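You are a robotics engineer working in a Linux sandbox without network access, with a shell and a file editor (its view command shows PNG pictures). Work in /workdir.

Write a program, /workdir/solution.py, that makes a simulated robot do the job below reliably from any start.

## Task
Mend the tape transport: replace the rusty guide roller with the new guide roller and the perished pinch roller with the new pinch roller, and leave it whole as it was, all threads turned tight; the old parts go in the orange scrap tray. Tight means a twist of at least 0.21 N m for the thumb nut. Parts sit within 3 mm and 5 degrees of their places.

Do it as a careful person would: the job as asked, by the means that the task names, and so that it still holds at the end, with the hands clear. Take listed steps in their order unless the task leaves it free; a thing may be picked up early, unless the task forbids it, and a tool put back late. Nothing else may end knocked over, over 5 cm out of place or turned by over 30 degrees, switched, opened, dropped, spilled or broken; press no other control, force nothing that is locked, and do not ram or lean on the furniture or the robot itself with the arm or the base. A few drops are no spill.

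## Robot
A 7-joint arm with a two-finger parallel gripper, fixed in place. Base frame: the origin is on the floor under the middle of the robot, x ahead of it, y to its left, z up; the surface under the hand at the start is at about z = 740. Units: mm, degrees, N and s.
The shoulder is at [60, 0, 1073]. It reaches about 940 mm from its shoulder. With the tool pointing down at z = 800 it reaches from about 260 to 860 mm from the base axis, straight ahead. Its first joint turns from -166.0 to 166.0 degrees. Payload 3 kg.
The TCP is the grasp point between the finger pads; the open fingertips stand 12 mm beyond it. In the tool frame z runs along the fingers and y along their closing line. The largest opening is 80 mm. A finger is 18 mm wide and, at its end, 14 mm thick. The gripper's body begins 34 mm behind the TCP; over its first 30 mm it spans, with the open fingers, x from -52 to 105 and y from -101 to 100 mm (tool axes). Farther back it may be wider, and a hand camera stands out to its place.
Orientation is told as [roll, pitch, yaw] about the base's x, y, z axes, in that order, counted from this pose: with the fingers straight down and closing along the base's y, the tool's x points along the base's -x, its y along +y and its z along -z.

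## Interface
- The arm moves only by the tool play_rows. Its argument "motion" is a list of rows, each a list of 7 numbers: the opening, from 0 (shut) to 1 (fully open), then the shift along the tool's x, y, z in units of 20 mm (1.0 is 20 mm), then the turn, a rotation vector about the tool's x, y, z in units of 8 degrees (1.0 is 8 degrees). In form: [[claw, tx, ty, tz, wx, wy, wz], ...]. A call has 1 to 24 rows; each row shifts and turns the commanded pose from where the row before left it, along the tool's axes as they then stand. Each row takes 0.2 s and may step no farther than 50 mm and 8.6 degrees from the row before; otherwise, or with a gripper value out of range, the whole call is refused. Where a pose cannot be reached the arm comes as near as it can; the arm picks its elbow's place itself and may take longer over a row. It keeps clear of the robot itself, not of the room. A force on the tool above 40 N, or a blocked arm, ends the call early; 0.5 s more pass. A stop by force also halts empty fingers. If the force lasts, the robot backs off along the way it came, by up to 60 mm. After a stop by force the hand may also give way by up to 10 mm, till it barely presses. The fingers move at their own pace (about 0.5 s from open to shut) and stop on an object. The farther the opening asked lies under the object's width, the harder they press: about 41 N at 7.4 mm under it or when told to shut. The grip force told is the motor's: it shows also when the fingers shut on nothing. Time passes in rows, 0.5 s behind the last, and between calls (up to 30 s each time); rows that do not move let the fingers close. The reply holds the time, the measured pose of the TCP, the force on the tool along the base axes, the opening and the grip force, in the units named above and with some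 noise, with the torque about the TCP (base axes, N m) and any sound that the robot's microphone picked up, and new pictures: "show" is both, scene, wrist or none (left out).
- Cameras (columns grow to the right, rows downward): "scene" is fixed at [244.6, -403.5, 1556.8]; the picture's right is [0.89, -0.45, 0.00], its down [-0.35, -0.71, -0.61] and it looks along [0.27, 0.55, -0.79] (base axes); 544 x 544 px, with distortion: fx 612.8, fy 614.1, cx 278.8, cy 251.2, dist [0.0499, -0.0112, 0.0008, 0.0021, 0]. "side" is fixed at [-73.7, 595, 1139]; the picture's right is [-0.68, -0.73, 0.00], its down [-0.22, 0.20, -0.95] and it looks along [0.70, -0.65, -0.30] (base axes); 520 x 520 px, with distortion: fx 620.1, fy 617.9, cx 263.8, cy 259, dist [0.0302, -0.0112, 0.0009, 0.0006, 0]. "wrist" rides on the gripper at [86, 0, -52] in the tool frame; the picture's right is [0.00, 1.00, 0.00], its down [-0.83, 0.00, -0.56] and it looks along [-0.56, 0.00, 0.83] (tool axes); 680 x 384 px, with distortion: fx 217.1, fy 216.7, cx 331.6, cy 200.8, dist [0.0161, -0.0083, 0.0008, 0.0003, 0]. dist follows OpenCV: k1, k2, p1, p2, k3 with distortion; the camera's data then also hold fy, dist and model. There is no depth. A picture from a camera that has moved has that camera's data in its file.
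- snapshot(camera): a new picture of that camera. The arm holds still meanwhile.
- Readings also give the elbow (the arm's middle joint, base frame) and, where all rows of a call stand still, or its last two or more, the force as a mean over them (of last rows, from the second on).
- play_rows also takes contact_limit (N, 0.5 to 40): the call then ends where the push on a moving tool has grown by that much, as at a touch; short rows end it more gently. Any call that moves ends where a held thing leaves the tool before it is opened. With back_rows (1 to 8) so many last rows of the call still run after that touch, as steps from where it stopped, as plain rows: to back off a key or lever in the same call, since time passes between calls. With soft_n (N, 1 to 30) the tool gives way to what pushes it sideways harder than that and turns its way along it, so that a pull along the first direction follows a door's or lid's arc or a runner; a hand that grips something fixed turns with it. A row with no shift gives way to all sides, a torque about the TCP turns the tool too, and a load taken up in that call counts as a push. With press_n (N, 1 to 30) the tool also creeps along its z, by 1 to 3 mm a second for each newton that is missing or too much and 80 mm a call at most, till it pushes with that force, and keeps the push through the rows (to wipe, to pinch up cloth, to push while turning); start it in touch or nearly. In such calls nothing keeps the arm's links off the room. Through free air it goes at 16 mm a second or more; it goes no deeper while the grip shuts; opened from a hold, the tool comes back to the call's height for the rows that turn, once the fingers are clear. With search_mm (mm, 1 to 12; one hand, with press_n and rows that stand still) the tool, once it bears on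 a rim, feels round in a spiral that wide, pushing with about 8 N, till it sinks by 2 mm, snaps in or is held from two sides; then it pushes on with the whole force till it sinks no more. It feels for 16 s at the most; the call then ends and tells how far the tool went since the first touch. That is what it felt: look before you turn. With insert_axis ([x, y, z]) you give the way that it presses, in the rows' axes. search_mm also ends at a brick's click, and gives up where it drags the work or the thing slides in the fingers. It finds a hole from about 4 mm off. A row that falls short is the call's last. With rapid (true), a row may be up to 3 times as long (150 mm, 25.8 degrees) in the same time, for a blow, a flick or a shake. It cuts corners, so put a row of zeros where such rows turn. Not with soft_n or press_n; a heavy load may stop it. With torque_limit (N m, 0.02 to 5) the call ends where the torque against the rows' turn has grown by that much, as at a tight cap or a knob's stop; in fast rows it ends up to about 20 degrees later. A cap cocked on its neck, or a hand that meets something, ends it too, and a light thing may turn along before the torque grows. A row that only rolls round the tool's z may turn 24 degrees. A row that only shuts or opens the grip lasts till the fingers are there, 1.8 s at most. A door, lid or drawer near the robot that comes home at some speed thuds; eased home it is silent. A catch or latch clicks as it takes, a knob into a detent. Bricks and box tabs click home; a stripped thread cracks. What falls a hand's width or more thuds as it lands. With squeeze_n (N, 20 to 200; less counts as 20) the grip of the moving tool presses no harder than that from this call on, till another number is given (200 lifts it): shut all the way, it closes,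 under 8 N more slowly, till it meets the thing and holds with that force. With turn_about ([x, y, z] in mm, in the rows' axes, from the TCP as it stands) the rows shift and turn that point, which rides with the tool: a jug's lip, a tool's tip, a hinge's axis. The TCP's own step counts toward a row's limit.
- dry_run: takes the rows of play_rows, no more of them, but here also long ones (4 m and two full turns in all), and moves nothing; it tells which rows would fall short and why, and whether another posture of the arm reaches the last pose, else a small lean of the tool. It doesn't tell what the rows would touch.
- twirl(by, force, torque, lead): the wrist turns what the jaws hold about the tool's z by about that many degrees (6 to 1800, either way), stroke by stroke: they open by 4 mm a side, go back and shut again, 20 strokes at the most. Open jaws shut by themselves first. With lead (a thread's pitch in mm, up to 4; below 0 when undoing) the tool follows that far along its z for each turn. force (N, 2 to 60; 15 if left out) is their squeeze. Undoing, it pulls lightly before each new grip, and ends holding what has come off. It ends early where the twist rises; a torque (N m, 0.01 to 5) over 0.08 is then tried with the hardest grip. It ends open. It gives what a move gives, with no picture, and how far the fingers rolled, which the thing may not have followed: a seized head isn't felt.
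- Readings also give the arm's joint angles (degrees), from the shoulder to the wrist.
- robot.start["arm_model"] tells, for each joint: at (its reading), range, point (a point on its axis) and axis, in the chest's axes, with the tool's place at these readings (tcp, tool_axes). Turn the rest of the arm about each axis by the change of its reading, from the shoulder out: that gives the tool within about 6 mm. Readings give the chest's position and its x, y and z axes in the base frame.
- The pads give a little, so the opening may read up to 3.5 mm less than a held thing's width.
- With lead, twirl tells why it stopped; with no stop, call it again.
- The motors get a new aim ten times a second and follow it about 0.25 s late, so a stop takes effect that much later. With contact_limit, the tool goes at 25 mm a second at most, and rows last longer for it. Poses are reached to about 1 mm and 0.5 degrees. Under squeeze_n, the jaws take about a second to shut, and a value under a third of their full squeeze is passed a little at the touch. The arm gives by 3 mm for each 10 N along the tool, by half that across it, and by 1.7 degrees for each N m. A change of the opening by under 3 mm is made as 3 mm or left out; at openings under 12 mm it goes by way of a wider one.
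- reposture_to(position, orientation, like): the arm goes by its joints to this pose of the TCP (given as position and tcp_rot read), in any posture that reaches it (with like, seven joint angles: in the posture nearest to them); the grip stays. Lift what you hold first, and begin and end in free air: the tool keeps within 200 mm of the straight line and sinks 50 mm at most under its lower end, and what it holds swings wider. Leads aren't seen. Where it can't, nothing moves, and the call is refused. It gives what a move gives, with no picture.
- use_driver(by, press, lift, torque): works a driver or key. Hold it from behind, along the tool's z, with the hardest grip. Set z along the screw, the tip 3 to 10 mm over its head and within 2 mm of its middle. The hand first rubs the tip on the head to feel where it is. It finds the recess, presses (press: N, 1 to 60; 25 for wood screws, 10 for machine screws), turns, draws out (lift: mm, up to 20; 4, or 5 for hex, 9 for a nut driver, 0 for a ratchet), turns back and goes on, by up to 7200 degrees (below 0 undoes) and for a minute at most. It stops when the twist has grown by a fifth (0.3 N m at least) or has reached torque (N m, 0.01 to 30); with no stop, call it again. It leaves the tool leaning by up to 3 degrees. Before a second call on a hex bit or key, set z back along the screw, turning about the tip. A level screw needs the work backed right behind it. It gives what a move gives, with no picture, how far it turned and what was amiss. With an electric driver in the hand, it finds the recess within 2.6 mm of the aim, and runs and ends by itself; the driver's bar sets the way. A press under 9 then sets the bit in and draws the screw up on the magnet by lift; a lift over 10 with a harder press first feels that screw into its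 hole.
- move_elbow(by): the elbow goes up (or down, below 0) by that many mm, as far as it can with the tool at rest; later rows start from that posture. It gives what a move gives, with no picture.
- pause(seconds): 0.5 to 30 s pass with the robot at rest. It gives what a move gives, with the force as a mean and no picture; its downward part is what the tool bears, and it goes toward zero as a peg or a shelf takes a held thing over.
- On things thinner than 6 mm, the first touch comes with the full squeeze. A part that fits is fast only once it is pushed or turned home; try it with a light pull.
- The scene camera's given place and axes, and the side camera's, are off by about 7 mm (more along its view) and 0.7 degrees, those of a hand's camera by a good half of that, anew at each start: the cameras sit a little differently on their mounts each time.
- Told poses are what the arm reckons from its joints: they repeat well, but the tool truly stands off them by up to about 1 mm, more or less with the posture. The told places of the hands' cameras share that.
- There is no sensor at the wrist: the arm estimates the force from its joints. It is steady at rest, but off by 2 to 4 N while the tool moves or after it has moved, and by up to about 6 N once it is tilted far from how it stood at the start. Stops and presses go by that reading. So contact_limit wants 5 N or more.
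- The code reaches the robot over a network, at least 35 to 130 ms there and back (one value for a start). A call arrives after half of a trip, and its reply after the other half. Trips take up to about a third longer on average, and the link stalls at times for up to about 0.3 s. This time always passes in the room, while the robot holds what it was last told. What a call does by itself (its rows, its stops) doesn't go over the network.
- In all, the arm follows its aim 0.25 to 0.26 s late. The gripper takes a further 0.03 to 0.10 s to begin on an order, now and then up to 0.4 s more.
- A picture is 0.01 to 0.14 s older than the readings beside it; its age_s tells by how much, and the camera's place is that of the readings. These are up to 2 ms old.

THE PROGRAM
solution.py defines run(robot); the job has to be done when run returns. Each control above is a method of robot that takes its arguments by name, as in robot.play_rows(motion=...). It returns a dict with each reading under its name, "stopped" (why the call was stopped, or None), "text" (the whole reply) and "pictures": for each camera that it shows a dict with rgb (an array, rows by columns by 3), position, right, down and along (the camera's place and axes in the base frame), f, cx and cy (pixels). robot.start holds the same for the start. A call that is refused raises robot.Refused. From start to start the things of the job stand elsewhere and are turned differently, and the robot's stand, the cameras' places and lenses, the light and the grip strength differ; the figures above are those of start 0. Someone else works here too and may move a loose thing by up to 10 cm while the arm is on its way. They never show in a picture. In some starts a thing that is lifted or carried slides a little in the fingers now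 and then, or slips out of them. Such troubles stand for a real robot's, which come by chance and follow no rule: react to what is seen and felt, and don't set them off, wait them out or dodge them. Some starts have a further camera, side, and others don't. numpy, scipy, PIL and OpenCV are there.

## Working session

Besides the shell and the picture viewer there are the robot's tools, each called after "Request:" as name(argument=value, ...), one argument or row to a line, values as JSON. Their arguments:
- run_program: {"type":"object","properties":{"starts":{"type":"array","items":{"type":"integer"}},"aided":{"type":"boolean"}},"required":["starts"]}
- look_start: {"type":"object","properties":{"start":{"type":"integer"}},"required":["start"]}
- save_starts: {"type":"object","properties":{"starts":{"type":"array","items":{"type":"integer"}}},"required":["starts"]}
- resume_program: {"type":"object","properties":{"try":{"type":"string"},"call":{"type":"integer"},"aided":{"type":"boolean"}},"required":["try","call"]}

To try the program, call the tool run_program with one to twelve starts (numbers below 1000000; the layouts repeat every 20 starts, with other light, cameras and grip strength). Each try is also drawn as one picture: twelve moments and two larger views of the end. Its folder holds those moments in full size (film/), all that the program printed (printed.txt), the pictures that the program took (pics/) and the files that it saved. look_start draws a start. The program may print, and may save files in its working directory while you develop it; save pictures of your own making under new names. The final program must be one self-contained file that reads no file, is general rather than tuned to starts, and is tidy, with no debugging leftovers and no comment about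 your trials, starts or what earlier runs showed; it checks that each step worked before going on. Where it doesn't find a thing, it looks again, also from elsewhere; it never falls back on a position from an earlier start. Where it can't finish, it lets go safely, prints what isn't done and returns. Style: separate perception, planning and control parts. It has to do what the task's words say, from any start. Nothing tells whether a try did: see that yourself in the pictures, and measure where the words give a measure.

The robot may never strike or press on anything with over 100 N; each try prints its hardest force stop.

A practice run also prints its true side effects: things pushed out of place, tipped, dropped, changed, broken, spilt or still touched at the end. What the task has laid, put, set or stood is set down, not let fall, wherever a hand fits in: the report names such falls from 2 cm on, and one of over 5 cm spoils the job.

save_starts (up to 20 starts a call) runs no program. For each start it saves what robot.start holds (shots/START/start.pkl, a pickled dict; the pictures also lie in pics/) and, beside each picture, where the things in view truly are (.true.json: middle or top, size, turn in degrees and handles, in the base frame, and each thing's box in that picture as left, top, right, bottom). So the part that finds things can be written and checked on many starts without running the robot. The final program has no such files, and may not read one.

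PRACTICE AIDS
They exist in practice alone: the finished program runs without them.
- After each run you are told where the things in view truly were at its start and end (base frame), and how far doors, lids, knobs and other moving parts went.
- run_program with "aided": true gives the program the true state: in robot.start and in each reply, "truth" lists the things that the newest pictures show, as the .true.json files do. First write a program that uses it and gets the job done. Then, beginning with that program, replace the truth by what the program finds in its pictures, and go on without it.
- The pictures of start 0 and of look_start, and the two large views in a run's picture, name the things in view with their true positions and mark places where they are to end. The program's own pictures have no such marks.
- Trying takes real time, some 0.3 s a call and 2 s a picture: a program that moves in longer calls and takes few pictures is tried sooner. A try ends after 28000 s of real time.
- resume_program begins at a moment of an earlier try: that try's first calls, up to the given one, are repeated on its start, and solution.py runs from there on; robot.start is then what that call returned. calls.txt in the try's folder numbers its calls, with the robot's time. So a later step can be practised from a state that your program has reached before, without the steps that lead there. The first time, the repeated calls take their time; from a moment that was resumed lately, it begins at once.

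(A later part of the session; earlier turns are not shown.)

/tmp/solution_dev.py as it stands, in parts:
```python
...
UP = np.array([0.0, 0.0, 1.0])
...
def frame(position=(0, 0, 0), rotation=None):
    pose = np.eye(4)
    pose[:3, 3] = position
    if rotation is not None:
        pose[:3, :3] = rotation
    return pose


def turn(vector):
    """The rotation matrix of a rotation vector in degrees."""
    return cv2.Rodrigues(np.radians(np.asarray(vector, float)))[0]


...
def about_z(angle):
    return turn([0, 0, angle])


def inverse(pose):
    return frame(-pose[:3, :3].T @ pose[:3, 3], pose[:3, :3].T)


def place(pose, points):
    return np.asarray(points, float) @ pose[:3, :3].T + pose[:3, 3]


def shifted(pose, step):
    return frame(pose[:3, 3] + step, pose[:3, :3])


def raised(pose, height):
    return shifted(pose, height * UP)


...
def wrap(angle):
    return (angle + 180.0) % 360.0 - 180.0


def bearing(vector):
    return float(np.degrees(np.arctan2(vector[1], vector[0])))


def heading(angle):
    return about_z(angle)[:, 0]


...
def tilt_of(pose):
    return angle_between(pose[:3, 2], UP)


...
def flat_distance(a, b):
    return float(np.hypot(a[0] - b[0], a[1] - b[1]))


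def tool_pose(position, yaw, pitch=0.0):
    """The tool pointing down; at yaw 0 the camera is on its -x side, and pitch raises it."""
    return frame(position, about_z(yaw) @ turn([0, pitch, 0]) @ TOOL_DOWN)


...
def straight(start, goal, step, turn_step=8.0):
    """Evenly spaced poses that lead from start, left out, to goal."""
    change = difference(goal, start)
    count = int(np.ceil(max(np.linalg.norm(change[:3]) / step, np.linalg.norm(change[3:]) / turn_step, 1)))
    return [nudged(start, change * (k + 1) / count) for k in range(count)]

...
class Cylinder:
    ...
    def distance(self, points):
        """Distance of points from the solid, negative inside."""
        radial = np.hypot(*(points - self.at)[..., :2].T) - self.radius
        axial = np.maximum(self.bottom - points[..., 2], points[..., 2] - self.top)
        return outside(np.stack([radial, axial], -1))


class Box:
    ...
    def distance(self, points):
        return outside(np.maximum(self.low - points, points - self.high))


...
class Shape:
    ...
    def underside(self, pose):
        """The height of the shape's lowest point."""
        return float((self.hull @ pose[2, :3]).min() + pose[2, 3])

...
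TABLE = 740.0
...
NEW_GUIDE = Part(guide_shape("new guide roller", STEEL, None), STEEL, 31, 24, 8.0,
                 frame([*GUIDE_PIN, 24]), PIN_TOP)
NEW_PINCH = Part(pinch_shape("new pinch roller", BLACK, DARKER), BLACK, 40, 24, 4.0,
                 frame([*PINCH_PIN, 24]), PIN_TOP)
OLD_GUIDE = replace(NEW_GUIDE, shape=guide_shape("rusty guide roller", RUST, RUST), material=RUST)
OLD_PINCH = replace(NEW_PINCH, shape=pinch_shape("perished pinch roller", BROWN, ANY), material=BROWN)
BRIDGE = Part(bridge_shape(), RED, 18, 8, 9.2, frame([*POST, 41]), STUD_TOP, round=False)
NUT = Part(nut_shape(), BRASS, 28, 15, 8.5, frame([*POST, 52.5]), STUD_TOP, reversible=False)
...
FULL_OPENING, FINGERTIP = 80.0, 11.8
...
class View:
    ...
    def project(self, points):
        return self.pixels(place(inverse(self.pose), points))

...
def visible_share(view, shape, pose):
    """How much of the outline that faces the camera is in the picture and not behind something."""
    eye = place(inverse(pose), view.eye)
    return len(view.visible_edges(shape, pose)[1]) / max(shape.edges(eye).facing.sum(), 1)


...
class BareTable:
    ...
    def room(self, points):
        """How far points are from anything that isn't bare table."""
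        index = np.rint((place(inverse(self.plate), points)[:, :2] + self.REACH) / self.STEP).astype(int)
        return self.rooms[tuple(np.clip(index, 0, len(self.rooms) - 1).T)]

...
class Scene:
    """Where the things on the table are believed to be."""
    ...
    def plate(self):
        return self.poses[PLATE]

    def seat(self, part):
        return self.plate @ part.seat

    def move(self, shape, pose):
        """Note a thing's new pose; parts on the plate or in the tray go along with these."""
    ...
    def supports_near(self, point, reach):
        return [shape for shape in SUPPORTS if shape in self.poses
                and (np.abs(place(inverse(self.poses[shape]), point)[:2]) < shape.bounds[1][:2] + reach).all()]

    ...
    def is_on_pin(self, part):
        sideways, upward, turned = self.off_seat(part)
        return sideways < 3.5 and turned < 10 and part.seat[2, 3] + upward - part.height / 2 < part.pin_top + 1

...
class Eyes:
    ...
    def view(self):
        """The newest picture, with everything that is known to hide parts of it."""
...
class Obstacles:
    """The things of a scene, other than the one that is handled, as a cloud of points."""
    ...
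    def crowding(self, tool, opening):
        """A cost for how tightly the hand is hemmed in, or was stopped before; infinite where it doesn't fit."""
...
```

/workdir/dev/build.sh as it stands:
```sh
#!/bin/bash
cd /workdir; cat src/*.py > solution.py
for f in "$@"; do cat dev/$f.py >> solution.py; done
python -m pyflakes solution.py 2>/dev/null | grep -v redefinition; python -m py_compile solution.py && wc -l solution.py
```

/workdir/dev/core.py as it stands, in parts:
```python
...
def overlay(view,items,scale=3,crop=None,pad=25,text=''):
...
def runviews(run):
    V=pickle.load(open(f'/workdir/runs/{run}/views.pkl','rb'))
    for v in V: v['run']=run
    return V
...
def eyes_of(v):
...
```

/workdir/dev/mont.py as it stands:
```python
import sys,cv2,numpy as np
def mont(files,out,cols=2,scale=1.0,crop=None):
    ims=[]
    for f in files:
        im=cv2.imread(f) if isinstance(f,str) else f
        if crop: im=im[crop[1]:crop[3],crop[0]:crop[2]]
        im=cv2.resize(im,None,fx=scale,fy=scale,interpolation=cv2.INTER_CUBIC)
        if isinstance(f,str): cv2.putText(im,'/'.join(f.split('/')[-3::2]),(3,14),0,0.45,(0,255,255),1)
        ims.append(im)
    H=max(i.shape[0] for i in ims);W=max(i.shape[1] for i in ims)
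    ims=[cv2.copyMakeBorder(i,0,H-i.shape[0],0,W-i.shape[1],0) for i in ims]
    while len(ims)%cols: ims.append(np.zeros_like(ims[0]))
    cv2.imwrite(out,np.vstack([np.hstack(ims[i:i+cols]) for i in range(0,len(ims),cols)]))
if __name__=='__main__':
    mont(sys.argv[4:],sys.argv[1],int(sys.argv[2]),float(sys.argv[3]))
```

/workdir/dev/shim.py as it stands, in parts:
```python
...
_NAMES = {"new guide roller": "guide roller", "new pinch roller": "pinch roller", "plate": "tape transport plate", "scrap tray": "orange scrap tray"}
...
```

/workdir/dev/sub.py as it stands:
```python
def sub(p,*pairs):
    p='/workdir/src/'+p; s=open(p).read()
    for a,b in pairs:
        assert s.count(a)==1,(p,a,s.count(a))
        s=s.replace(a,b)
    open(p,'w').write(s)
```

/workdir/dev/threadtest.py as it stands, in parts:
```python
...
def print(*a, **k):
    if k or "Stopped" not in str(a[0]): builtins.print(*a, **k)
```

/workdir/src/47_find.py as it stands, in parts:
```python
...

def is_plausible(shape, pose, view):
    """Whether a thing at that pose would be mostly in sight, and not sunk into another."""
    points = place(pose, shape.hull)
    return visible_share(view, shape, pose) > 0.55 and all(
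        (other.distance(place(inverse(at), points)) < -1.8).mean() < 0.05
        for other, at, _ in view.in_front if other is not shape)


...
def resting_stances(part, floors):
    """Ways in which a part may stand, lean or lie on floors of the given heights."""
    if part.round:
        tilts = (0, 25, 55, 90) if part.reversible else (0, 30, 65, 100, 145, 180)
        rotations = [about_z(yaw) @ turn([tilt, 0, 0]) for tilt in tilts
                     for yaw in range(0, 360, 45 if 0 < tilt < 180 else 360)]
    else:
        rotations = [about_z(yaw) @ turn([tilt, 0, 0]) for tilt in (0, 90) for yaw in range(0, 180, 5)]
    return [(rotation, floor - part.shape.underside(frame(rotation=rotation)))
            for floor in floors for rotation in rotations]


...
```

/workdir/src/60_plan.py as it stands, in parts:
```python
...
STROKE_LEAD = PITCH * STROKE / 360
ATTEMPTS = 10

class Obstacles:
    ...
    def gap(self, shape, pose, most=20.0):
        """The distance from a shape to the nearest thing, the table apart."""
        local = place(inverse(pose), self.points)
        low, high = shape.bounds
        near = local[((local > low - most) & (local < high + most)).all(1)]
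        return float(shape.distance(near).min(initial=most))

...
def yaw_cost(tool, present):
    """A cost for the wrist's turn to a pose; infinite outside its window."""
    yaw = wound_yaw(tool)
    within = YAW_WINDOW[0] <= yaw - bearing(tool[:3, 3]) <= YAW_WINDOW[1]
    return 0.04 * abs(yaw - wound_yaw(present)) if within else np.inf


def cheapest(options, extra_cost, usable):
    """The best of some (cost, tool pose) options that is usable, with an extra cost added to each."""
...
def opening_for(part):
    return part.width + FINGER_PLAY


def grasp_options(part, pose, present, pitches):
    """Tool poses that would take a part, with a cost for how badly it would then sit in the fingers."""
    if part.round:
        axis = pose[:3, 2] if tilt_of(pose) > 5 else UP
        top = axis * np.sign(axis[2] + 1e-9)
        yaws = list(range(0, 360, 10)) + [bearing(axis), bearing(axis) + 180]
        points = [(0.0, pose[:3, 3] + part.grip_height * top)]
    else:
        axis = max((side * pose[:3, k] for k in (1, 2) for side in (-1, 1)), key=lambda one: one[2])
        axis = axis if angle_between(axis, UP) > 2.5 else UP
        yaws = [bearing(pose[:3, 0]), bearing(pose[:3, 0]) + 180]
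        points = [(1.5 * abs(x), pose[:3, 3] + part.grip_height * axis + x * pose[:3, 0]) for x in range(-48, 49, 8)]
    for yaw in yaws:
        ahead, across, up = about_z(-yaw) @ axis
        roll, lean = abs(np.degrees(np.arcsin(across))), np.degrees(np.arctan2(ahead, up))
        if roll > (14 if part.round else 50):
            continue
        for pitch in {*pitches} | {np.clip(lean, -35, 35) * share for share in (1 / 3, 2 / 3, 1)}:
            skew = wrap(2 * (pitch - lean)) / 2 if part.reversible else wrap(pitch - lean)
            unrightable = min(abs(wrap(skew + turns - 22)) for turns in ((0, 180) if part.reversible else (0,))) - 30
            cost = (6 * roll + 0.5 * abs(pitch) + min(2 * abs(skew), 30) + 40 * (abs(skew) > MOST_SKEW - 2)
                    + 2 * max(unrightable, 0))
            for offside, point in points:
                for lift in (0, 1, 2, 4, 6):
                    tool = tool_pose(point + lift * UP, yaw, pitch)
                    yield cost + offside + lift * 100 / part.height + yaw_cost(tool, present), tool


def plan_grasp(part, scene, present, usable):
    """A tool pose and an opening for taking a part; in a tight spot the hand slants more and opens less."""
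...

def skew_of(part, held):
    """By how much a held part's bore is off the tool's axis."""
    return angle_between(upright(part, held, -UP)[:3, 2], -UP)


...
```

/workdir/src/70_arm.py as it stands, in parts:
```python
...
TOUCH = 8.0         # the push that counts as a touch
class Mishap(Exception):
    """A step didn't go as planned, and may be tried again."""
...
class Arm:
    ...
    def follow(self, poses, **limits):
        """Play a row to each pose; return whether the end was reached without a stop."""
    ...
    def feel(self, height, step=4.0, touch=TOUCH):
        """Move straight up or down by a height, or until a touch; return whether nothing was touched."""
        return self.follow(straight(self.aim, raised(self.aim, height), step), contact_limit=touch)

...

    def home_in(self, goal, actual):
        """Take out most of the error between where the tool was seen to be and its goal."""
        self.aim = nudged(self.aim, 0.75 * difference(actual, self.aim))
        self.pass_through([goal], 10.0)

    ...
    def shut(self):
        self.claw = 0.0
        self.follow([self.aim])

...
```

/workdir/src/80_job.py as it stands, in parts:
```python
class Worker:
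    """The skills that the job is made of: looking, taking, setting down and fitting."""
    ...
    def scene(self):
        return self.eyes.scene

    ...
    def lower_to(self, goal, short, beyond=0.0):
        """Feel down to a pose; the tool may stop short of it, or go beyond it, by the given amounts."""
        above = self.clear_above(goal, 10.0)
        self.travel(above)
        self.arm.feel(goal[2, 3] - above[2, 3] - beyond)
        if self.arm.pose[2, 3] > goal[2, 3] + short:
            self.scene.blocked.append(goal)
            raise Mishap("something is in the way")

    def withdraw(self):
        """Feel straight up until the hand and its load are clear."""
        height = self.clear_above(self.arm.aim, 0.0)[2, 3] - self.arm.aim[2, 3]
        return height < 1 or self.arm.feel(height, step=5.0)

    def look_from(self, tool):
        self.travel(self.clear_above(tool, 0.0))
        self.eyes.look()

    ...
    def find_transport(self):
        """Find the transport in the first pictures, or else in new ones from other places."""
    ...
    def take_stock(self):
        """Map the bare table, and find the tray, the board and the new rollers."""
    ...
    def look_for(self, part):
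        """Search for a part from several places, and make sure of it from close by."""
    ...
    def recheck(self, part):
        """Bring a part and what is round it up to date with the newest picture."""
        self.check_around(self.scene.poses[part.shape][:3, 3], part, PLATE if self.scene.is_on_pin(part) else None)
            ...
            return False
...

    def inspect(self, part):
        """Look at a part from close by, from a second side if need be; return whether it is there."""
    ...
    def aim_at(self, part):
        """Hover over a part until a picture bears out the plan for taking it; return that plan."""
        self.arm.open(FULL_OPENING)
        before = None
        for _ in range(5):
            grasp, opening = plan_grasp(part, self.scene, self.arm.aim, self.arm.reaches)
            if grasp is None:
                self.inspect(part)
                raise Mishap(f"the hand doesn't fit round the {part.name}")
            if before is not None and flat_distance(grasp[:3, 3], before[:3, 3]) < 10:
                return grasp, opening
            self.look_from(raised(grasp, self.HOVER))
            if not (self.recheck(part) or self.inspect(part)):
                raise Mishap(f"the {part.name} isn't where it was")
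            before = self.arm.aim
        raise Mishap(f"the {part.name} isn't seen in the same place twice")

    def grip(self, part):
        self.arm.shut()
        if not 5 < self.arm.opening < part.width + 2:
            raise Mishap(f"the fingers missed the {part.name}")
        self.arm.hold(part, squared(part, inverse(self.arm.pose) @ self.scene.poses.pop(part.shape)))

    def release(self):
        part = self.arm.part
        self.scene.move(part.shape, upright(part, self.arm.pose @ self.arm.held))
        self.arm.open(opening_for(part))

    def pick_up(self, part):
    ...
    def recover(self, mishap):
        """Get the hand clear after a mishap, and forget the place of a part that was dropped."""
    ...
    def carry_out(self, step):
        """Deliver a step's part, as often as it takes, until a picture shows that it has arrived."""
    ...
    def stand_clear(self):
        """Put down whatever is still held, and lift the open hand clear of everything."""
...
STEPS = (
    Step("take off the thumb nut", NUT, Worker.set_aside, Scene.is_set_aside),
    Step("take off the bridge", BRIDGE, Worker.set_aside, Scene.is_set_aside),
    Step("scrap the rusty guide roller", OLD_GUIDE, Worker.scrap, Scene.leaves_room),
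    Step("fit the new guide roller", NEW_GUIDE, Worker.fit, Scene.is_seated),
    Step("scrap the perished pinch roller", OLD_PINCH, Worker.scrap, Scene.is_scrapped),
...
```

```bash
cd /workdir/dev; cp -r ../src /tmp/src_before_search; cat > /tmp/x.py <<'E'
from sub import sub
sub('47_find.py',
('''def is_plausible(shape, pose, view):
    """Whether a thing at that pose would be mostly in sight, and not sunk into another."""
    points = place(pose, shape.hull)
    return visible_share(view, shape, pose) > 0.55 and all(
        (other.distance(place(inverse(at), points)) < -1.8).mean() < 0.05
        for other, at, _ in view.in_front if other is not shape)
''','''def is_plausible(shape, pose, view):
    """Whether a thing at that pose would rest on something, not be sunk into another, and be mostly in sight."""
    points = place(pose, np.vstack([np.zeros(3), shape.hull]))
    gaps = np.min([other.distance(place(inverse(at), points)) for other, at, _ in view.in_front if other is not shape]
                  + [points[:, 2] - TABLE + 4], axis=0)
    return gaps.min() < 12 and gaps[0] > -4 and (gaps < -1.8).mean() < 0.05 and visible_share(view, shape, pose) > 0.55
'''),
('''        tilts = (0, 25, 55, 90) if part.reversible else (0, 30, 65, 100, 145, 180)
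        rotations = [about_z(yaw) @ turn([tilt, 0, 0]) for tilt in tilts
                     for yaw in range(0, 360, 45 if 0 < tilt < 180 else 360)]
    else:
        rotations = [about_z(yaw) @ turn([tilt, 0, 0]) for tilt in (0, 90) for yaw in range(0, 180, 5)]
''','''        tilts = (25, 55) if part.reversible else (30, 65, 100, 145)
        turns = [(tilt, yaw) for tilt in tilts for yaw in range(0, 360, 45)] + [(0, 0)]
        turns += [(90, yaw) for yaw in range(0, 180, 12)] if part.reversible else [(180, 0)]
    else:
        turns = [(tilt, yaw) for tilt in (0, 90) for yaw in range(0, 180, 5)]
    rotations = [about_z(yaw) @ turn([tilt, 0, 0]) for tilt, yaw in turns]
'''),
)
E
PYTHONPATH=.:$PYTHONPATH python /tmp/x.py; OMP_NUM_THREADS=1 timeout 570 python bench.py lie118 boardp
```

```text
lie118 ok 20/20 sure 18 falsefaint 0 falsesure 0 t 4.1 | 4/118:37 0.41 4; 4/118:61 0.30 3
boardp ok 10/12 sure 10 falsefaint 1 falsesure 0 t 7.0 | 0/7:24 0.12 185; 4/5:22 0.31 44
```

```bash
cd /workdir/dev; OMP_NUM_THREADS=1 timeout 570 python bench.py lie117 nut boardg; cat > /tmp/v.py <<'E'
from core import *
N={"new guide roller": "guide roller", "new pinch roller": "pinch roller"}
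ims=[]
for run,k,name in (('020_start7',24,'new pinch roller'),('024_start5',22,'new pinch roller'),('017_start0',51,'thumb nut'),('018_start4',17,'new guide roller')):
    v=runviews(run)[k]; e=eyes_of(v); c=np.array(v['truth'][N.get(name,name)]['centre'])
    p=e.view.project(c); im=overlay(e.view,[],1); cv2.circle(im,tuple(int(x) for x in p),30,(0,255,255),1); ims.append(im)
cv2.imwrite('/tmp/a.png',np.vstack([np.hstack(ims[:2]),np.hstack(ims[2:])]))
E
PYTHONPATH=.:$PYTHONPATH python /tmp/v.py
```

```text
lie117 ok 3/3 sure 3 falsefaint 0 falsesure 0 t 14.6 | 
nut ok 6/7 sure 6 falsefaint 0 falsesure 0 t 2.9 | 7/0:51 0.09 17
boardg ok 10/11 sure 10 falsefaint 1 falsesure 0 t 18.1 | 8/4:17 0.40 165
```

View /tmp/a.png

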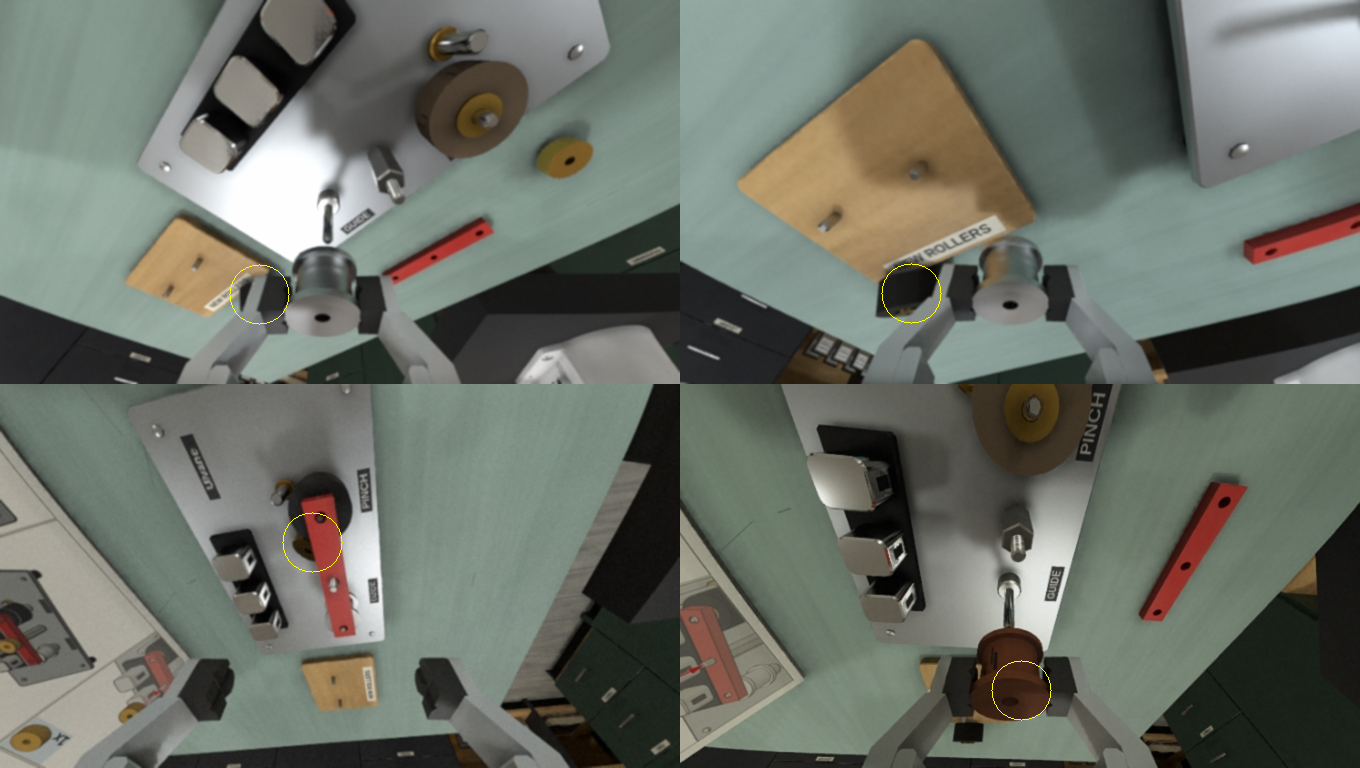

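```bash
cd /workdir/dev; cat mc_grasp.py; cat > /tmp/g.py <<'E'
from core import *
V=runviews('024_start118'); e=eyes_of(V[75]); sc=e.scene
p=sc.poses[OLD_PINCH.shape]; inv=inverse(sc.plate)
print('in plate', place(inv,p[:3,3]), 'axis', inv[:3,:3]@p[:3,2], 'tray', place(inv,sc.poses[TRAY][:3,3]), bearing((inv@sc.poses[TRAY])[:3,0]))
ob=Obstacles(sc,OLD_PINCH.shape)
for lift in (0,4,6,8,10,12,16):
  for off,op in ((0,44),(90,30)):
    ok=[(round(y),pt) for y in (bearing(p[:3,2])+off,bearing(p[:3,2])+180+off) for pt in range(-21,43,7) if np.isfinite(ob.crowding(tool_pose(p[:3,3]+lift*UP,y,pt),op))]
    print(lift,off,ok)
im=overlay(e.view,[(OLD_PINCH.shape,p)],1.6); cv2.imwrite('/tmp/a.png',im)
E
PYTHONPATH=.:$PYTHONPATH python /tmp/g.py
```

```text
import sys, time, numpy as np
src = ''.join(open(f'/workdir/src/{f}').read() for f in sorted(__import__('os').listdir('/workdir/src')) if f.endswith('.py'))
exec(compile(src, 'src', 'exec'))
rng = np.random.default_rng(1)
N = int(sys.argv[1])
plate = frame([560, 0, 762], about_z(-90))
def scene_for(part):
    s = Scene(plate)
    keep = {NUT: (BRIDGE, OLD_GUIDE, OLD_PINCH), BRIDGE: (OLD_GUIDE, OLD_PINCH), NEW_GUIDE: (OLD_PINCH,), NEW_PINCH: (OLD_GUIDE,)}[part]
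    for p in (NUT, BRIDGE, OLD_GUIDE, OLD_PINCH):
        if p not in keep: del s.poses[p.shape]
    return s
for part, tilts in ((NUT, (0, 180)), (NUT, (124,)), (BRIDGE, (0,)), (BRIDGE, (90,)), (NEW_GUIDE, (0,)), (NEW_GUIDE, (90,)), (NEW_PINCH, (0,)), (NEW_PINCH, (90,))):
    ok, bad, t0 = 0, [], time.time()
    for k in range(N):
        s = scene_for(part)
        while True:
            rot = about_z(rng.uniform(0, 360) if part.round else rng.normal(0, 25)) @ turn([rng.choice(tilts) if tilts != (124,) else 56, 0, 0])
            xy = part.seat[:2, 3] + rng.normal(0, 35, 2)
            if abs(xy[0]) > 115 or abs(xy[1]) > 71: continue
            local = frame([*xy, -part.shape.underside(frame(rotation=rot))], rot)
            pose = plate @ local
            pts = place(raised(pose, 1.0), part.shape.hull)
            if all(sh.distance(place(inverse(p), pts)).min() > 0.3 for sh, p in s.poses.items()): break
        s.poses[part.shape] = pose
        g = plan_grasp(part, s, tool_pose([500, 0, 900], 0), lambda tool: True)[0]
        if g is not None: ok += 1
        else: bad.append(tuple(int(v) for v in xy))
    print(part.name, tilts, f"{ok}/{N}", f"{(time.time()-t0)/N:.1f}s", bad[:7], flush=True)
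in plate [137.76  -8.23  -2.1 ] axis [-0.95 -0.33  0.  ] tray [232.64  -9.52 -21.95] -160.97875631930336
0 0 []
0 90 []
4 0 []
4 90 []
6 0 []
6 90 []
8 0 []
8 90 []
10 0 []
10 90 []
12 0 [(335, 28)]
12 90 []
16 0 [(155, -14), (155, -7), (155, 0), (155, 7), (155, 21), (335, 7), (335, 14), (335, 21), (335, 28), (335, 35)]
16 90 []
```

View /tmp/a.png

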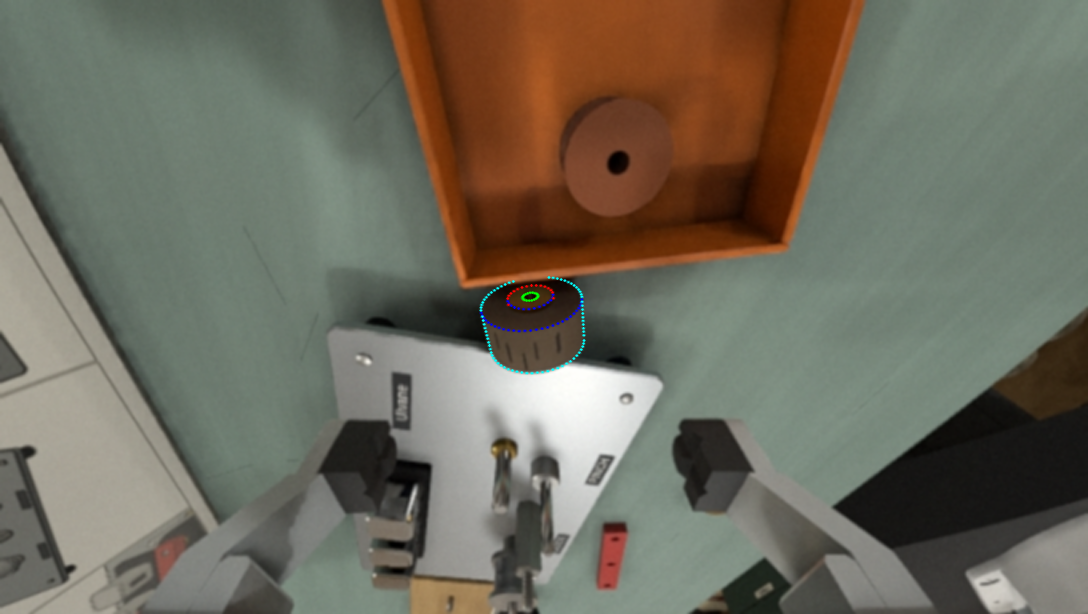

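```bash
cd /workdir/dev; cat > /tmp/x.py <<'E'
from sub import sub
sub('60_plan.py',
('''        if roll > (14 if part.round else 50):''','''        if roll > (26 if part.round else 50):'''),
('''def skew_of(part, held):''','''def plan_dragging(part, scene, table, present, usable):
    """For a part that the hand doesn't fit round: where to press on it, and a step toward more room."""
    obstacles, pose = Obstacles(scene, part.shape), scene.poses[part.shape]
    outline = place(pose, part.shape.hull)
    top = np.array([*pose[:2, 3], outline[:, 2].max()])
    grasps = [tool for _, tool in sorted(grasp_options(part, pose, present, (0,)), key=lambda option: option[0])[:60]]
    tools = [tool_pose(top, yaw, pitch) @ frame([0, 0, -FINGERTIP])
             for yaw in range(0, 360, 15) for pitch in (0, -14, 14, 28)]
    presses = [(180 - tilt_of(tool) + yaw_cost(tool, present), tool) for tool in tools]

    def is_free(step):
        borne = table.room(outline[::5] + step).min() > 5 or scene.supports_near(top + step, 25)
        same_floor = scene.supports_near(top + step, -8) == scene.supports_near(top, -8)
        return borne and same_floor and obstacles.gap(part.shape, shifted(pose, step + 4 * UP), 2.0) > -1.5

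    ways = [heading(way) for way in range(0, 360, 15)]
    for length in range(6, 121, 6):
        ways = [way for way in ways if is_free(length * way)]
        for way in ways if length % 12 == 0 else ():
            if min(obstacles.crowding(shifted(grasp, length * way), opening_for(part)) for grasp in grasps) < 30:
                step = min(length, LONGEST_DRAG) * way
                press = cheapest(presses, lambda tool: sum(obstacles.crowding(shifted(tool, share * step), 0)
                                                           for share in (0, 0.5, 1)), usable)
                if press is not None:
                    return press, step
    return None, None


def skew_of(part, held):'''),
('''ATTEMPTS = 10''','''LONGEST_DRAG = 24.0             # farther than this a roller on its rim would roll out from under the fingers
ATTEMPTS = 10'''),
)
sub('70_arm.py',
('''    def home_in(self, goal, actual):''','''    def rub(self, step):
        """Move sideways while pressing down lightly."""
        self.follow(straight(self.aim, shifted(self.aim, step), 3.0), press_n=TOUCH, insert_axis=list(-self.aim[2, :3]))
        self.aim = self.pose

    def home_in(self, goal, actual):'''),
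)
sub('80_job.py',
('''        before = None
        for _ in range(5):
            grasp, opening = plan_grasp(part, self.scene, self.arm.aim, self.arm.reaches)
            if grasp is None:
                self.inspect(part)
                raise Mishap(f"the hand doesn't fit round the {part.name}")
            if before is not None and flat_distance(grasp[:3, 3], before[:3, 3]) < 10:
                return grasp, opening
            self.look_from(raised(grasp, self.HOVER))
            if not (self.recheck(part) or self.inspect(part)):
                raise Mishap(f"the {part.name} isn't where it was")
            before = self.arm.aim
        raise Mishap(f"the {part.name} isn't seen in the same place twice")
''','''        before = None
        for _ in range(8):
            grasp, opening = plan_grasp(part, self.scene, self.arm.aim, self.arm.reaches)
            if grasp is not None:
                if before is not None and flat_distance(grasp[:3, 3], before[:3, 3]) < 10:
                    return grasp, opening
                self.look_from(raised(grasp, self.HOVER))
            elif before is not None:
                self.drag(part)
            if not ((grasp is not None and self.recheck(part)) or self.inspect(part)):
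                raise Mishap(f"the {part.name} isn't where it was")
            before = self.arm.aim
        raise Mishap(f"the {part.name} isn't yet where it can be taken")

    def drag(self, part):
        """Draw a loose part a little way out of a tight spot, with the shut fingers on top of it."""
        press, step = plan_dragging(part, self.scene, self.table, self.arm.aim, self.arm.reaches)
        if press is None or self.scene.is_on_pin(part):
            raise Mishap(f"the hand doesn't fit round the {part.name}")
        self.arm.shut()
        self.lower_to(press, short=6.0, beyond=8.0)
        self.arm.rub(step)
        self.scene.move(part.shape, shifted(self.scene.poses[part.shape], step))
        self.withdraw()
'''),
('''        self.arm.feel(goal[2, 3] - above[2, 3] - beyond)
''','''        if self.arm.feel(goal[2, 3] + 4 - above[2, 3]):
            self.arm.feel(-4 - beyond, step=1.5)
'''),
)
E
PYTHONPATH=.:$PYTHONPATH python /tmp/x.py
cat > dragtest.py <<'E'

_plan_dragging = plan_dragging
def _test(robot):
    w = Worker(robot); w.find_transport(); w.take_stock()
    w.carry_out(STEPS[0]); w.carry_out(STEPS[1])
    global plan_dragging
    for part, pitch, way in ((BRIDGE, 0, 1), (BRIDGE, 14, -1), (NUT, 0, 1), (NUT, 14, -1), (NEW_PINCH, 0, 1)):
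        def plan_dragging(part, scene, table, present, usable):
            pose = scene.poses[part.shape]
            top = np.array([*pose[:2, 3], place(pose, part.shape.hull)[:, 2].max()])
            yaw = bearing(scene.plate[:3, 1]); yaw = bearing(top) + wrap(2 * (yaw - bearing(top))) / 2
            return tool_pose(top, yaw, pitch) @ frame([0, 0, -FINGERTIP]), -way * 20 * scene.plate[:3, 1]
        w.inspect(part); a = np.array(_STATE["truth"][_NAMES.get(part.name, part.name)]["centre"])
        try: w.drag(part)
        except Mishap as e: print(e); w.recover(e)
        ok = w.inspect(part); b = np.array(_STATE["truth"][_NAMES.get(part.name, part.name)]["centre"])
        print(part.name, pitch, ok, b - a)
        if not ok: w.look_for(part)
    w.stand_clear()
_run = _test
E
./build.sh shim dragtest
```

```text
2133 solution.py
```

Request:
run_program(
  starts=[5],
  aided=true,
)

```text
start 5: the program ran to its end; ended at 307 s after 171 calls; force stops 1, the hardest at 40 N; side effects: none; picture: runs/025_start5/film.png
truly, at the start (base frame, mm): guide roller middle [475.0, 259.0, 761.0], turned -61.0 degrees; pinch roller middle [462.0, 349.0, 758.0], turned 117.0 degrees; roller bridge middle [501.0, 50.0, 803.0], turned -90.0 degrees; thumb nut middle [501.0, 50.0, 814.0], turned -90.0 degrees; rusty guide roller middle [501.0, 96.0, 786.0], turned -90.0 degrees; perished pinch roller middle [501.0, 4.0, 786.0], turned -90.0 degrees; orange scrap tray top [523.0, -206.0, 744.0], turned -105.0 degrees; scrap tray middle [523.0, -206.0, 755.0], turned -105.0 degrees; tape transport plate middle [535.0, 50.0, 777.0], turned -90.0 degrees
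truly, at the end (base frame, mm): guide roller middle [475.0, 259.0, 761.0], turned -61.0 degrees; pinch roller middle [462.0, 349.0, 758.0], turned 118.0 degrees; roller bridge middle [373.0, 79.0, 744.0], turned -99.0 degrees; thumb nut middle [389.0, -39.0, 747.0], turned 31.0 degrees; rusty guide roller middle [500.0, 96.0, 786.0], turned -90.0 degrees; perished pinch roller middle [501.0, 4.0, 786.0], turned -90.0 degrees; orange scrap tray top [523.0, -206.0, 744.0], turned -105.0 degrees; roller board middle [521.0, 309.0, 750.0], turned -91.0 degrees; tape transport plate middle [534.0, 50.0, 777.0], turned -90.0 degrees
Trying again: the roller bridge left the fingers.
roller bridge 0 True [-19.   1.   0.]
roller bridge 14 True [17.  0.  0.]
thumb nut 0 True [-18.   0.   0.]
thumb nut 14 True [6. 1. 0.]
new pinch roller 0 True [0. 0. 0.]
calls 171 time 307.4 cpu 38
```

```bash
cd /workdir; grep -n "pres\|cont\|RECOVER\|STOP" runs/025_start5/log.txt | sed -E 's/ +/ /g; s/\[ /[/g' | cut -c1-230 | tail -32
```

```text
35:[22 65s cpu 27] play 3 cont [501.1 51.2 823.8] [0.1 0.2 30.2] F [-1.9 -1.7 0.5] Tz 0.02 w 38.3 
88:[74 160s cpu 27] play 4 cont [500.2 50.2 849.9] [-0.2 -0.1 166. ] F [0.4 1.2 -2.2] Tz -0.16 w 26.4 
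97:[80 169s cpu 29] play 8 cont [401.1 -40.1 760.5] [-0.1 -0.1 165.5] F [1.7 0.8 -1.1] Tz 0.13 w 26.4 
98:[81 171s cpu 29] play 4 cont [400.9 -40. 756.7] [-0.1 -0.1 165.6] F [0.4 1.2 0.3] Tz -0.17 w 26.4 STOP stopped in row 4: the force on the tool changed by as much as was aske 
100:[83 174s cpu 29] play 6 cont [400.7 -40.1 786.1] [-0.1 -0.1 165.5] F [0.5 1. -2.2] Tz -0.13 w 37.4 
117:[93 188s cpu 30] play 6 cont [500.6 51.2 816.8] [-0.2 0.2 90.3] F [0.1 -0.1 0.4] Tz -0.2 w 27.8 
118:[94 189s cpu 30] play 3 cont [500.6 51.2 812.8] [-0.2 0.2 90.3] F [0.4 0.7 0.5] Tz -0.11 w 27.8 
120:[96 192s cpu 30] play 7 cont [500.3 51.1 844.3] [-0.2 0.2 90.3] F [-0.5 1.3 -0.8] Tz -0.11 w 17.4 
124:[98 197s cpu 31] play 11 [369.4 80.5 790.1] [-0.2 0.1 90.3] F [-0.7 -1. -1. ] Tz -0.06 w 0.0 STOP stopped in row 11: the held thing left the tool; the commanded pose is 
125:[98 197s cpu 31] == RECOVER the roller bridge left the fingers
146:[111 217s cpu 34] play 6 cont [376.1 79.2 764.9] [0.1 0. 0.1] F [-1.5 1. -1.9] Tz 0.02 w 0.6 
147:[112 218s cpu 34] play 8 cont [375.8 78.7 760.4] [0. 0. 0.] F [-1.2 1.2 -0.4] Tz -0.03 w 0.6 STOP stopped in row 5: the force on the tool changed by as much as was aske 
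148:[113 220s cpu 34] play 7 pres inse [356.7 79.2 760.3] [0. -0.2 0. ] F [1.6 1. 7.9] Tz -0.03 w 0.6 
149:[114 222s cpu 34] play 6 cont [355.7 78.9 783.6] [0. 0. 0.] F [-1.5 1.3 -1.5] Tz -0.04 w 0.6 
163:[124 235s cpu 35] play 7 cont [359.1 80. 763.7] [-0.2 14.3 0.2] F [-0.4 0.9 -0.4] Tz 0.08 w 0.0 
164:[125 236s cpu 35] play 8 cont [358.8 79.5 762.2] [-0.2 14.2 0.1] F [-0.3 -0.1 0.9] Tz 0.04 w 0.0 STOP stopped in row 4: the force on the tool changed by as much as was aske 
165:[126 238s cpu 35] play 7 pres inse [379.3 79.7 762. ] [0. 14.2 0.2] F [-2.4 -0.5 6.6] Tz 0.08 w 0.0 
166:[127 240s cpu 35] play 6 cont [378.4 79.9 785.9] [-0.2 14.2 0.1] F [-0.2 -0.7 -1.1] Tz -0.12 w 0.0 
180:[137 254s cpu 36] play 4 cont [401.3 -40. 770.9] [-0.1 0.2 0. ] F [0.8 0.4 -1.3] Tz 0.02 w 0.0 
181:[138 255s cpu 36] play 8 cont [401.2 -40. 767.4] [-0.1 0.2 -0.1] F [-0.1 1.7 -0.7] Tz -0.01 w 0.0 STOP stopped in row 4: the force on the tool changed by as much as was aske 
182:[139 257s cpu 36] play 7 pres inse [383.5 -39.9 767.2] [-0.1 -0.2 -0.1] F [4. -0.5 8.1] Tz 0.1 w 0.0 
183:[140 258s cpu 36] play 4 cont [380.6 -39.4 783.5] [-0.1 -0.2 -0.1] F [-0.3 1.2 -2.1] Tz 0.03 w 0.0 
197:[150 271s cpu 37] play 5 cont [386.2 -38.9 771.1] [-0.1 14. 0.4] F [-0.2 0.9 1. ] Tz -0.01 w 0.0 
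198:[151 272s cpu 37] play 8 cont [387. -39.6 769.2] [-0.1 13.9 0.4] F [-0.1 0.3 2.7] Tz -0.2 w 0.0 STOP stopped in row 5: the force on the tool changed by as much as was aske 
199:[152 274s cpu 37] play 7 pres inse [399.9 -38.6 767.6] [-0.1 14. 0.4] F [-1. 0.6 -0.5] Tz -0.09 w 0.0 STOP stopped in row 7: the force on the tool passed its limit at 40 N (the 
200:[153 276s cpu 37] play 5 cont [400. -38.4 787.9] [-0.1 14. 0.4] F [-0.7 -1.6 -1.1] Tz -0.13 w 0.0 
213:[161 291s cpu 38] play 3 cont [463.3 350. 791.1] [0. 0.3 0.2] F [-0.2 -1. -1.4] Tz -0.02 w 0.0 
214:[162 293s cpu 38] play 8 cont [463.5 350.5 786.9] [0. 0.1 0.2] F [0.3 1.3 -1.5] Tz -0.03 w 0.0 STOP stopped in row 7: the force on the tool changed by as much as was aske 
215:[163 295s cpu 38] play 7 pres inse [445.4 350.7 788. ] [0.1 -0.4 0.2] F [2.1 -0.6 13.3] Tz -0.01 w 0.0 
216:[164 296s cpu 38] play 4 cont [442.6 349.8 797.3] [-0.1 0.1 0.2] F [-0.7 0. -2.4] Tz 0.03 w 0.0 
226:[170 306s cpu 38] play 24 cont [443.1 349.5 940.6] [-0.1 0. 0.3] F [-1.6 -0.4 -1.7] Tz -0.06 w 79.8 
227:[171 307s cpu 38] play 4 cont [443.2 349.6 960.6] [-0.1 0. 0.2] F [-2. 0.1 0. ] Tz 0.1 w 79.8 
```

```bash
cd /workdir/dev; cat > /tmp/x.py <<'E'
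from sub import sub
sub('60_plan.py',
('''    tools = [tool_pose(top, yaw, pitch) @ frame([0, 0, -FINGERTIP])
             for yaw in range(0, 360, 15) for pitch in (0, -14, 14, 28)]
    presses = [(180 - tilt_of(tool) + yaw_cost(tool, present), tool) for tool in tools]
''','''    presses = []
    for pitch, offside in ((0, 0), (0, -6), (0, 6), (-14, -9), (14, 9), (28, 9)):
        tools = [tool_pose(top, yaw, pitch) @ frame([offside, 0, -FINGERTIP]) for yaw in range(0, 360, 15)]
        presses += [(abs(pitch) + abs(offside) + yaw_cost(tool, present), tool) for tool in tools]
'''))
sub('70_arm.py',
('''        self.follow(straight(self.aim, shifted(self.aim, step), 3.0), press_n=TOUCH, insert_axis=list(-self.aim[2, :3]))
        self.aim = self.pose
''','''        pressed = raised(self.aim, -2.0)
        self.follow([pressed] + straight(pressed, shifted(pressed, step), 3.0), contact_limit=2 * TOUCH)
'''),
('''"""Move sideways while pressing down lightly."""''','''"""From a touch on something, move sideways while pressing down on it lightly."""'''))
E
PYTHONPATH=.:$PYTHONPATH python /tmp/x.py
sed -i 's/for part, pitch, way in .*:/for part, pitch, way in ((BRIDGE, 0, 1), (BRIDGE, 14, -1), (BRIDGE, 28, 1), (BRIDGE, 28, -1), (NUT, 0, 1), (NUT, 14, -1), (NUT, 28, 1), (NUT, -14, -1), (NEW_GUIDE, 0, 1)):/; s/frame(\[0, 0, -FINGERTIP\])/frame([9 * np.sign(pitch), 0, -FINGERTIP])/' dragtest.py; ./build.sh shim dragtest
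```

```text
2134 solution.py
```

Request:
run_program(
  starts=[5],
  aided=true,
)

```text
start 5: the program ran to its end; ended at 374 s after 214 calls; force stops 0; side effects: none; picture: runs/026_start5/film.png
truly, at the start (base frame, mm): guide roller middle [475.0, 259.0, 761.0], turned -61.0 degrees; pinch roller middle [462.0, 349.0, 758.0], turned 117.0 degrees; roller bridge middle [501.0, 50.0, 803.0], turned -90.0 degrees; thumb nut middle [501.0, 50.0, 814.0], turned -90.0 degrees; rusty guide roller middle [501.0, 96.0, 786.0], turned -90.0 degrees; perished pinch roller middle [501.0, 4.0, 786.0], turned -90.0 degrees; orange scrap tray top [523.0, -206.0, 744.0], turned -105.0 degrees; scrap tray middle [523.0, -206.0, 755.0], turned -105.0 degrees; tape transport plate middle [535.0, 50.0, 777.0], turned -90.0 degrees
truly, at the end (base frame, mm): guide roller middle [461.0, 260.0, 758.0], turned -64.0 degrees; pinch roller middle [462.0, 349.0, 758.0], turned 117.0 degrees; roller bridge middle [369.0, 81.0, 744.0], turned -88.0 degrees; thumb nut middle [367.0, -40.0, 747.0], turned 29.0 degrees; rusty guide roller middle [501.0, 96.0, 786.0], turned -90.0 degrees; perished pinch roller middle [501.0, 4.0, 786.0], turned -90.0 degrees; orange scrap tray top [523.0, -206.0, 744.0], turned -105.0 degrees; roller board middle [521.0, 309.0, 750.0], turned -91.0 degrees; tape transport plate middle [535.0, 50.0, 777.0], turned -90.0 degrees; tape transport leaflet middle [815.0, 50.0, 873.0], turned -90.0 degrees
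roller bridge 0 True [-19.   0.   0.]
roller bridge 14 True [18.  0.  0.]
roller bridge 28 True [-18.   1.   0.]
roller bridge 28 True [18.  0.  0.]
thumb nut 0 True [-19.   0.   0.]
thumb nut 14 True [3. 0. 0.]
thumb nut 28 True [-19.   0.   0.]
thumb nut -14 True [1. 0. 0.]
new guide roller 0 True [-14.   1.  -3.]
calls 214 time 374.4 cpu 39
```

```bash
cd /workdir; grep -B1 -A0 "play 8 cont\|RECOVER" runs/026_start5/log.txt | grep "play 8 cont\|RECOVER" | sed -E 's/ +/ /g; s/\[ /[/g' | cut -c1-150 | tail -20
```

```text
[82 172s cpu 30] play 8 cont [401.9 -40.2 761.2] [0.1 -0.2 165.2] F [0.2 1. -0.7] Tz -0.06 w 26.4 
[102 203s cpu 32] play 8 cont [370.3 80.7 757.3] [-0.1 0.3 90.2] F [-1.5 -0.1 -1.5] Tz -0.16 w 17.4 
[114 222s cpu 33] play 8 cont [370.6 81. 760.4] [0.1 0. 0.2] F [-0.9 -0.2 -1.3] Tz -0.18 w 0.0 STOP stopped in row 4: the force on the tool changed by
[115 224s cpu 33] play 8 cont [351.4 80.4 760.1] [0.1 -0.1 0.1] F [0.2 3. 5.7] Tz 0.01 w 0.0 
[126 239s cpu 34] play 8 cont [346.1 81.1 762.2] [0. 14.1 0.3] F [-1.2 -2. 0.1] Tz -0.07 w 0.0 STOP stopped in row 5: the force on the tool changed by
[127 241s cpu 34] play 8 cont [364.8 81. 762.1] [0. 14.1 0.3] F [-3.5 0.6 6.5] Tz 0.13 w 0.0 
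[137 256s cpu 35] play 8 cont [366.4 80.5 763.1] [-0.2 28. -0.3] F [-0.6 -0.2 -0.2] Tz 0.05 w 0.0 STOP stopped in row 5: the force on the tool changed
[138 258s cpu 35] play 8 cont [348.1 81.1 763. ] [-0.2 27.8 -0.2] F [0.3 -1.2 6. ] Tz 0.03 w 0.0 
[148 273s cpu 35] play 8 cont [348.6 81.7 763. ] [-0.1 28. 0.2] F [-1. -0.6 0.4] Tz -0.06 w 0.0 STOP stopped in row 5: the force on the tool changed b
[149 275s cpu 35] play 8 cont [367.4 81.5 763.1] [-0.1 28.1 0.4] F [-2. -1.6 5.4] Tz 0.03 w 0.0 
[160 292s cpu 36] play 8 cont [401.1 -39.9 767.4] [-0.2 -0.4 -0.1] F [-0.1 -0.6 1.2] Tz 0.06 w 0.0 STOP stopped in row 4: the force on the tool change
[161 294s cpu 36] play 8 cont [382.2 -40. 767.6] [-0.2 -0.6 -0.2] F [1.5 1.1 3.6] Tz -0.05 w 0.0 
[171 307s cpu 37] play 8 cont [376.4 -39. 769.1] [0.1 14.2 0.3] F [-1.8 1.4 -1.8] Tz 0.03 w 0.0 STOP stopped in row 5: the force on the tool changed b
[172 309s cpu 37] play 8 cont [382.8 -38.8 769.2] [0.1 14.2 0.3] F [-2.3 -1.1 1.1] Tz 0.07 w 0.0 STOP stopped in row 5: the force on the tool changed 
[184 324s cpu 37] play 8 cont [384.3 -39.8 770.2] [-0.4 28.1 -0.1] F [0.7 -2.6 1.7] Tz 0.0 w 0.0 STOP stopped in row 4: the force on the tool changed 
[185 326s cpu 37] play 8 cont [365.5 -40.1 770. ] [-0.4 27.9 -0.1] F [2.4 -1.6 4.5] Tz -0.35 w 0.0 
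[195 340s cpu 38] play 8 cont [372.2 -38.9 769. ] [0.1 -14.2 0. ] F [-0.5 1.3 1.2] Tz 0.06 w 0.0 STOP stopped in row 5: the force on the tool changed 
[196 342s cpu 38] play 8 cont [391.5 -39. 766.7] [0.1 -14.1 0. ] F [-0.1 1.4 -0.4] Tz -0.08 w 0.0 
[207 361s cpu 39] play 8 cont [475.9 260.2 785.6] [0.2 0. 0.3] F [1.8 0.4 1.6] Tz -0.17 w 0.0 STOP stopped in row 5: the force on the tool changed by 
[208 363s cpu 39] play 8 cont [455.5 260.7 785.1] [0.2 -0.2 0.3] F [-1.7 -0.9 5.5] Tz -0.17 w 0.0 
```

```bash
cd /workdir/dev; cat > mc_drag.py <<'E'
from core import *
from multiprocessing import Pool
cv2.setNumThreads(1)
N = int(sys.argv[1])
plate = frame([560, 0, 762], about_z(-90))
class Tab:
    def room(self, pts):
        l=place(inverse(plate),pts); return np.clip(np.maximum(np.abs(l[:,0])-119,np.abs(l[:,1])-74),0,None)*(l[:,1]>-260)
def scene_for(part):
    s = Scene(plate)
    keep = {NUT: (BRIDGE, OLD_GUIDE, OLD_PINCH), BRIDGE: (OLD_GUIDE, OLD_PINCH), NEW_GUIDE: (OLD_PINCH,), NEW_PINCH: (OLD_GUIDE,)}[part]
    for p in (NUT, BRIDGE, OLD_GUIDE, OLD_PINCH):
        if p not in keep: del s.poses[p.shape]
    s.poses[TRAY]=plate@frame([230,-10,-22],about_z(15))
    return s
CASES=((NUT, (0, 180)), (NUT, (56,)), (BRIDGE, (0,)), (BRIDGE, (90,)), (NEW_GUIDE, (0,)), (NEW_GUIDE, (90,)), (NEW_PINCH, (0,)), (NEW_PINCH, (90,)))
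def go(i):
    part,tilts=CASES[i]; rng=np.random.default_rng(i)
    ok, dr, bad, t0 = 0, [], [], time.time()
    for k in range(N):
        s = scene_for(part)
        while True:
            rot = about_z(rng.uniform(0, 360) if part.round else rng.normal(0, 20)) @ turn([rng.choice(tilts), 0, 0])
            xy = part.seat[:2, 3] + [0,-20]+ rng.normal(0, 45, 2)
            z = 0 if abs(xy[0]) < 117 and abs(xy[1]) < 72 else -22
            pose = plate @ frame([*xy, z-part.shape.underside(frame(rotation=rot))], rot)
            pts = place(raised(pose, 1.0), part.shape.hull)
            if all(sh.distance(place(inverse(p), pts)).min() > 0.3 for sh, p in s.poses.items()): break
        s.poses[part.shape] = pose; here=tool_pose([500, 0, 900], 0)
        for n in range(6):
            g = plan_grasp(part, s, here, lambda tool: True)[0]
            if g is not None: break
            press,step=plan_dragging(part,s,Tab(),here,lambda t:True)
            if press is None: break
            s.poses[part.shape]=shifted(s.poses[part.shape],step)
        if g is None: bad.append((*(int(v) for v in xy),n))
        elif n: dr.append(n)
        else: ok+=1
    return f"{part.name} {tilts} direct {ok}/{N} dragged {dr} bad {bad[:7]} {(time.time()-t0)/N:.1f}s"
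if __name__=='__main__':
    with Pool(2) as p:
        for r in p.imap(go,[int(a) for a in sys.argv[2:]] or range(8)): print(r,flush=True)
E
OMP_NUM_THREADS=1 timeout 570 python mc_drag.py 30
```

```text
thumb nut (0, 180) direct 28/30 dragged [1, 1] bad [] 3.0s
thumb nut (56,) direct 22/30 dragged [1, 1, 1, 3, 1, 2] bad [(-20, -19, 0), (11, -58, 0)] 5.3s
roller bridge (0,) direct 16/30 dragged [1, 1, 2, 2, 1, 2, 3, 1, 2] bad [(-12, -88, 0), (-8, -62, 0), (-1, -61, 0), (-61, -90, 0), (-11, -11, 0)] 15.2s
roller bridge (90,) direct 20/30 dragged [1, 1, 1, 1, 1, 1, 1, 1, 2, 1] bad [] 6.2s
new guide roller (0,) direct 30/30 dragged [] bad [] 0.2s
new guide roller (90,) direct 22/30 dragged [1, 1, 1, 2, 1, 1, 1, 1] bad [] 2.4s
new pinch roller (0,) direct 30/30 dragged [] bad [] 0.3s
new pinch roller (90,) direct 26/30 dragged [1, 1, 1, 2] bad [] 1.1s
```

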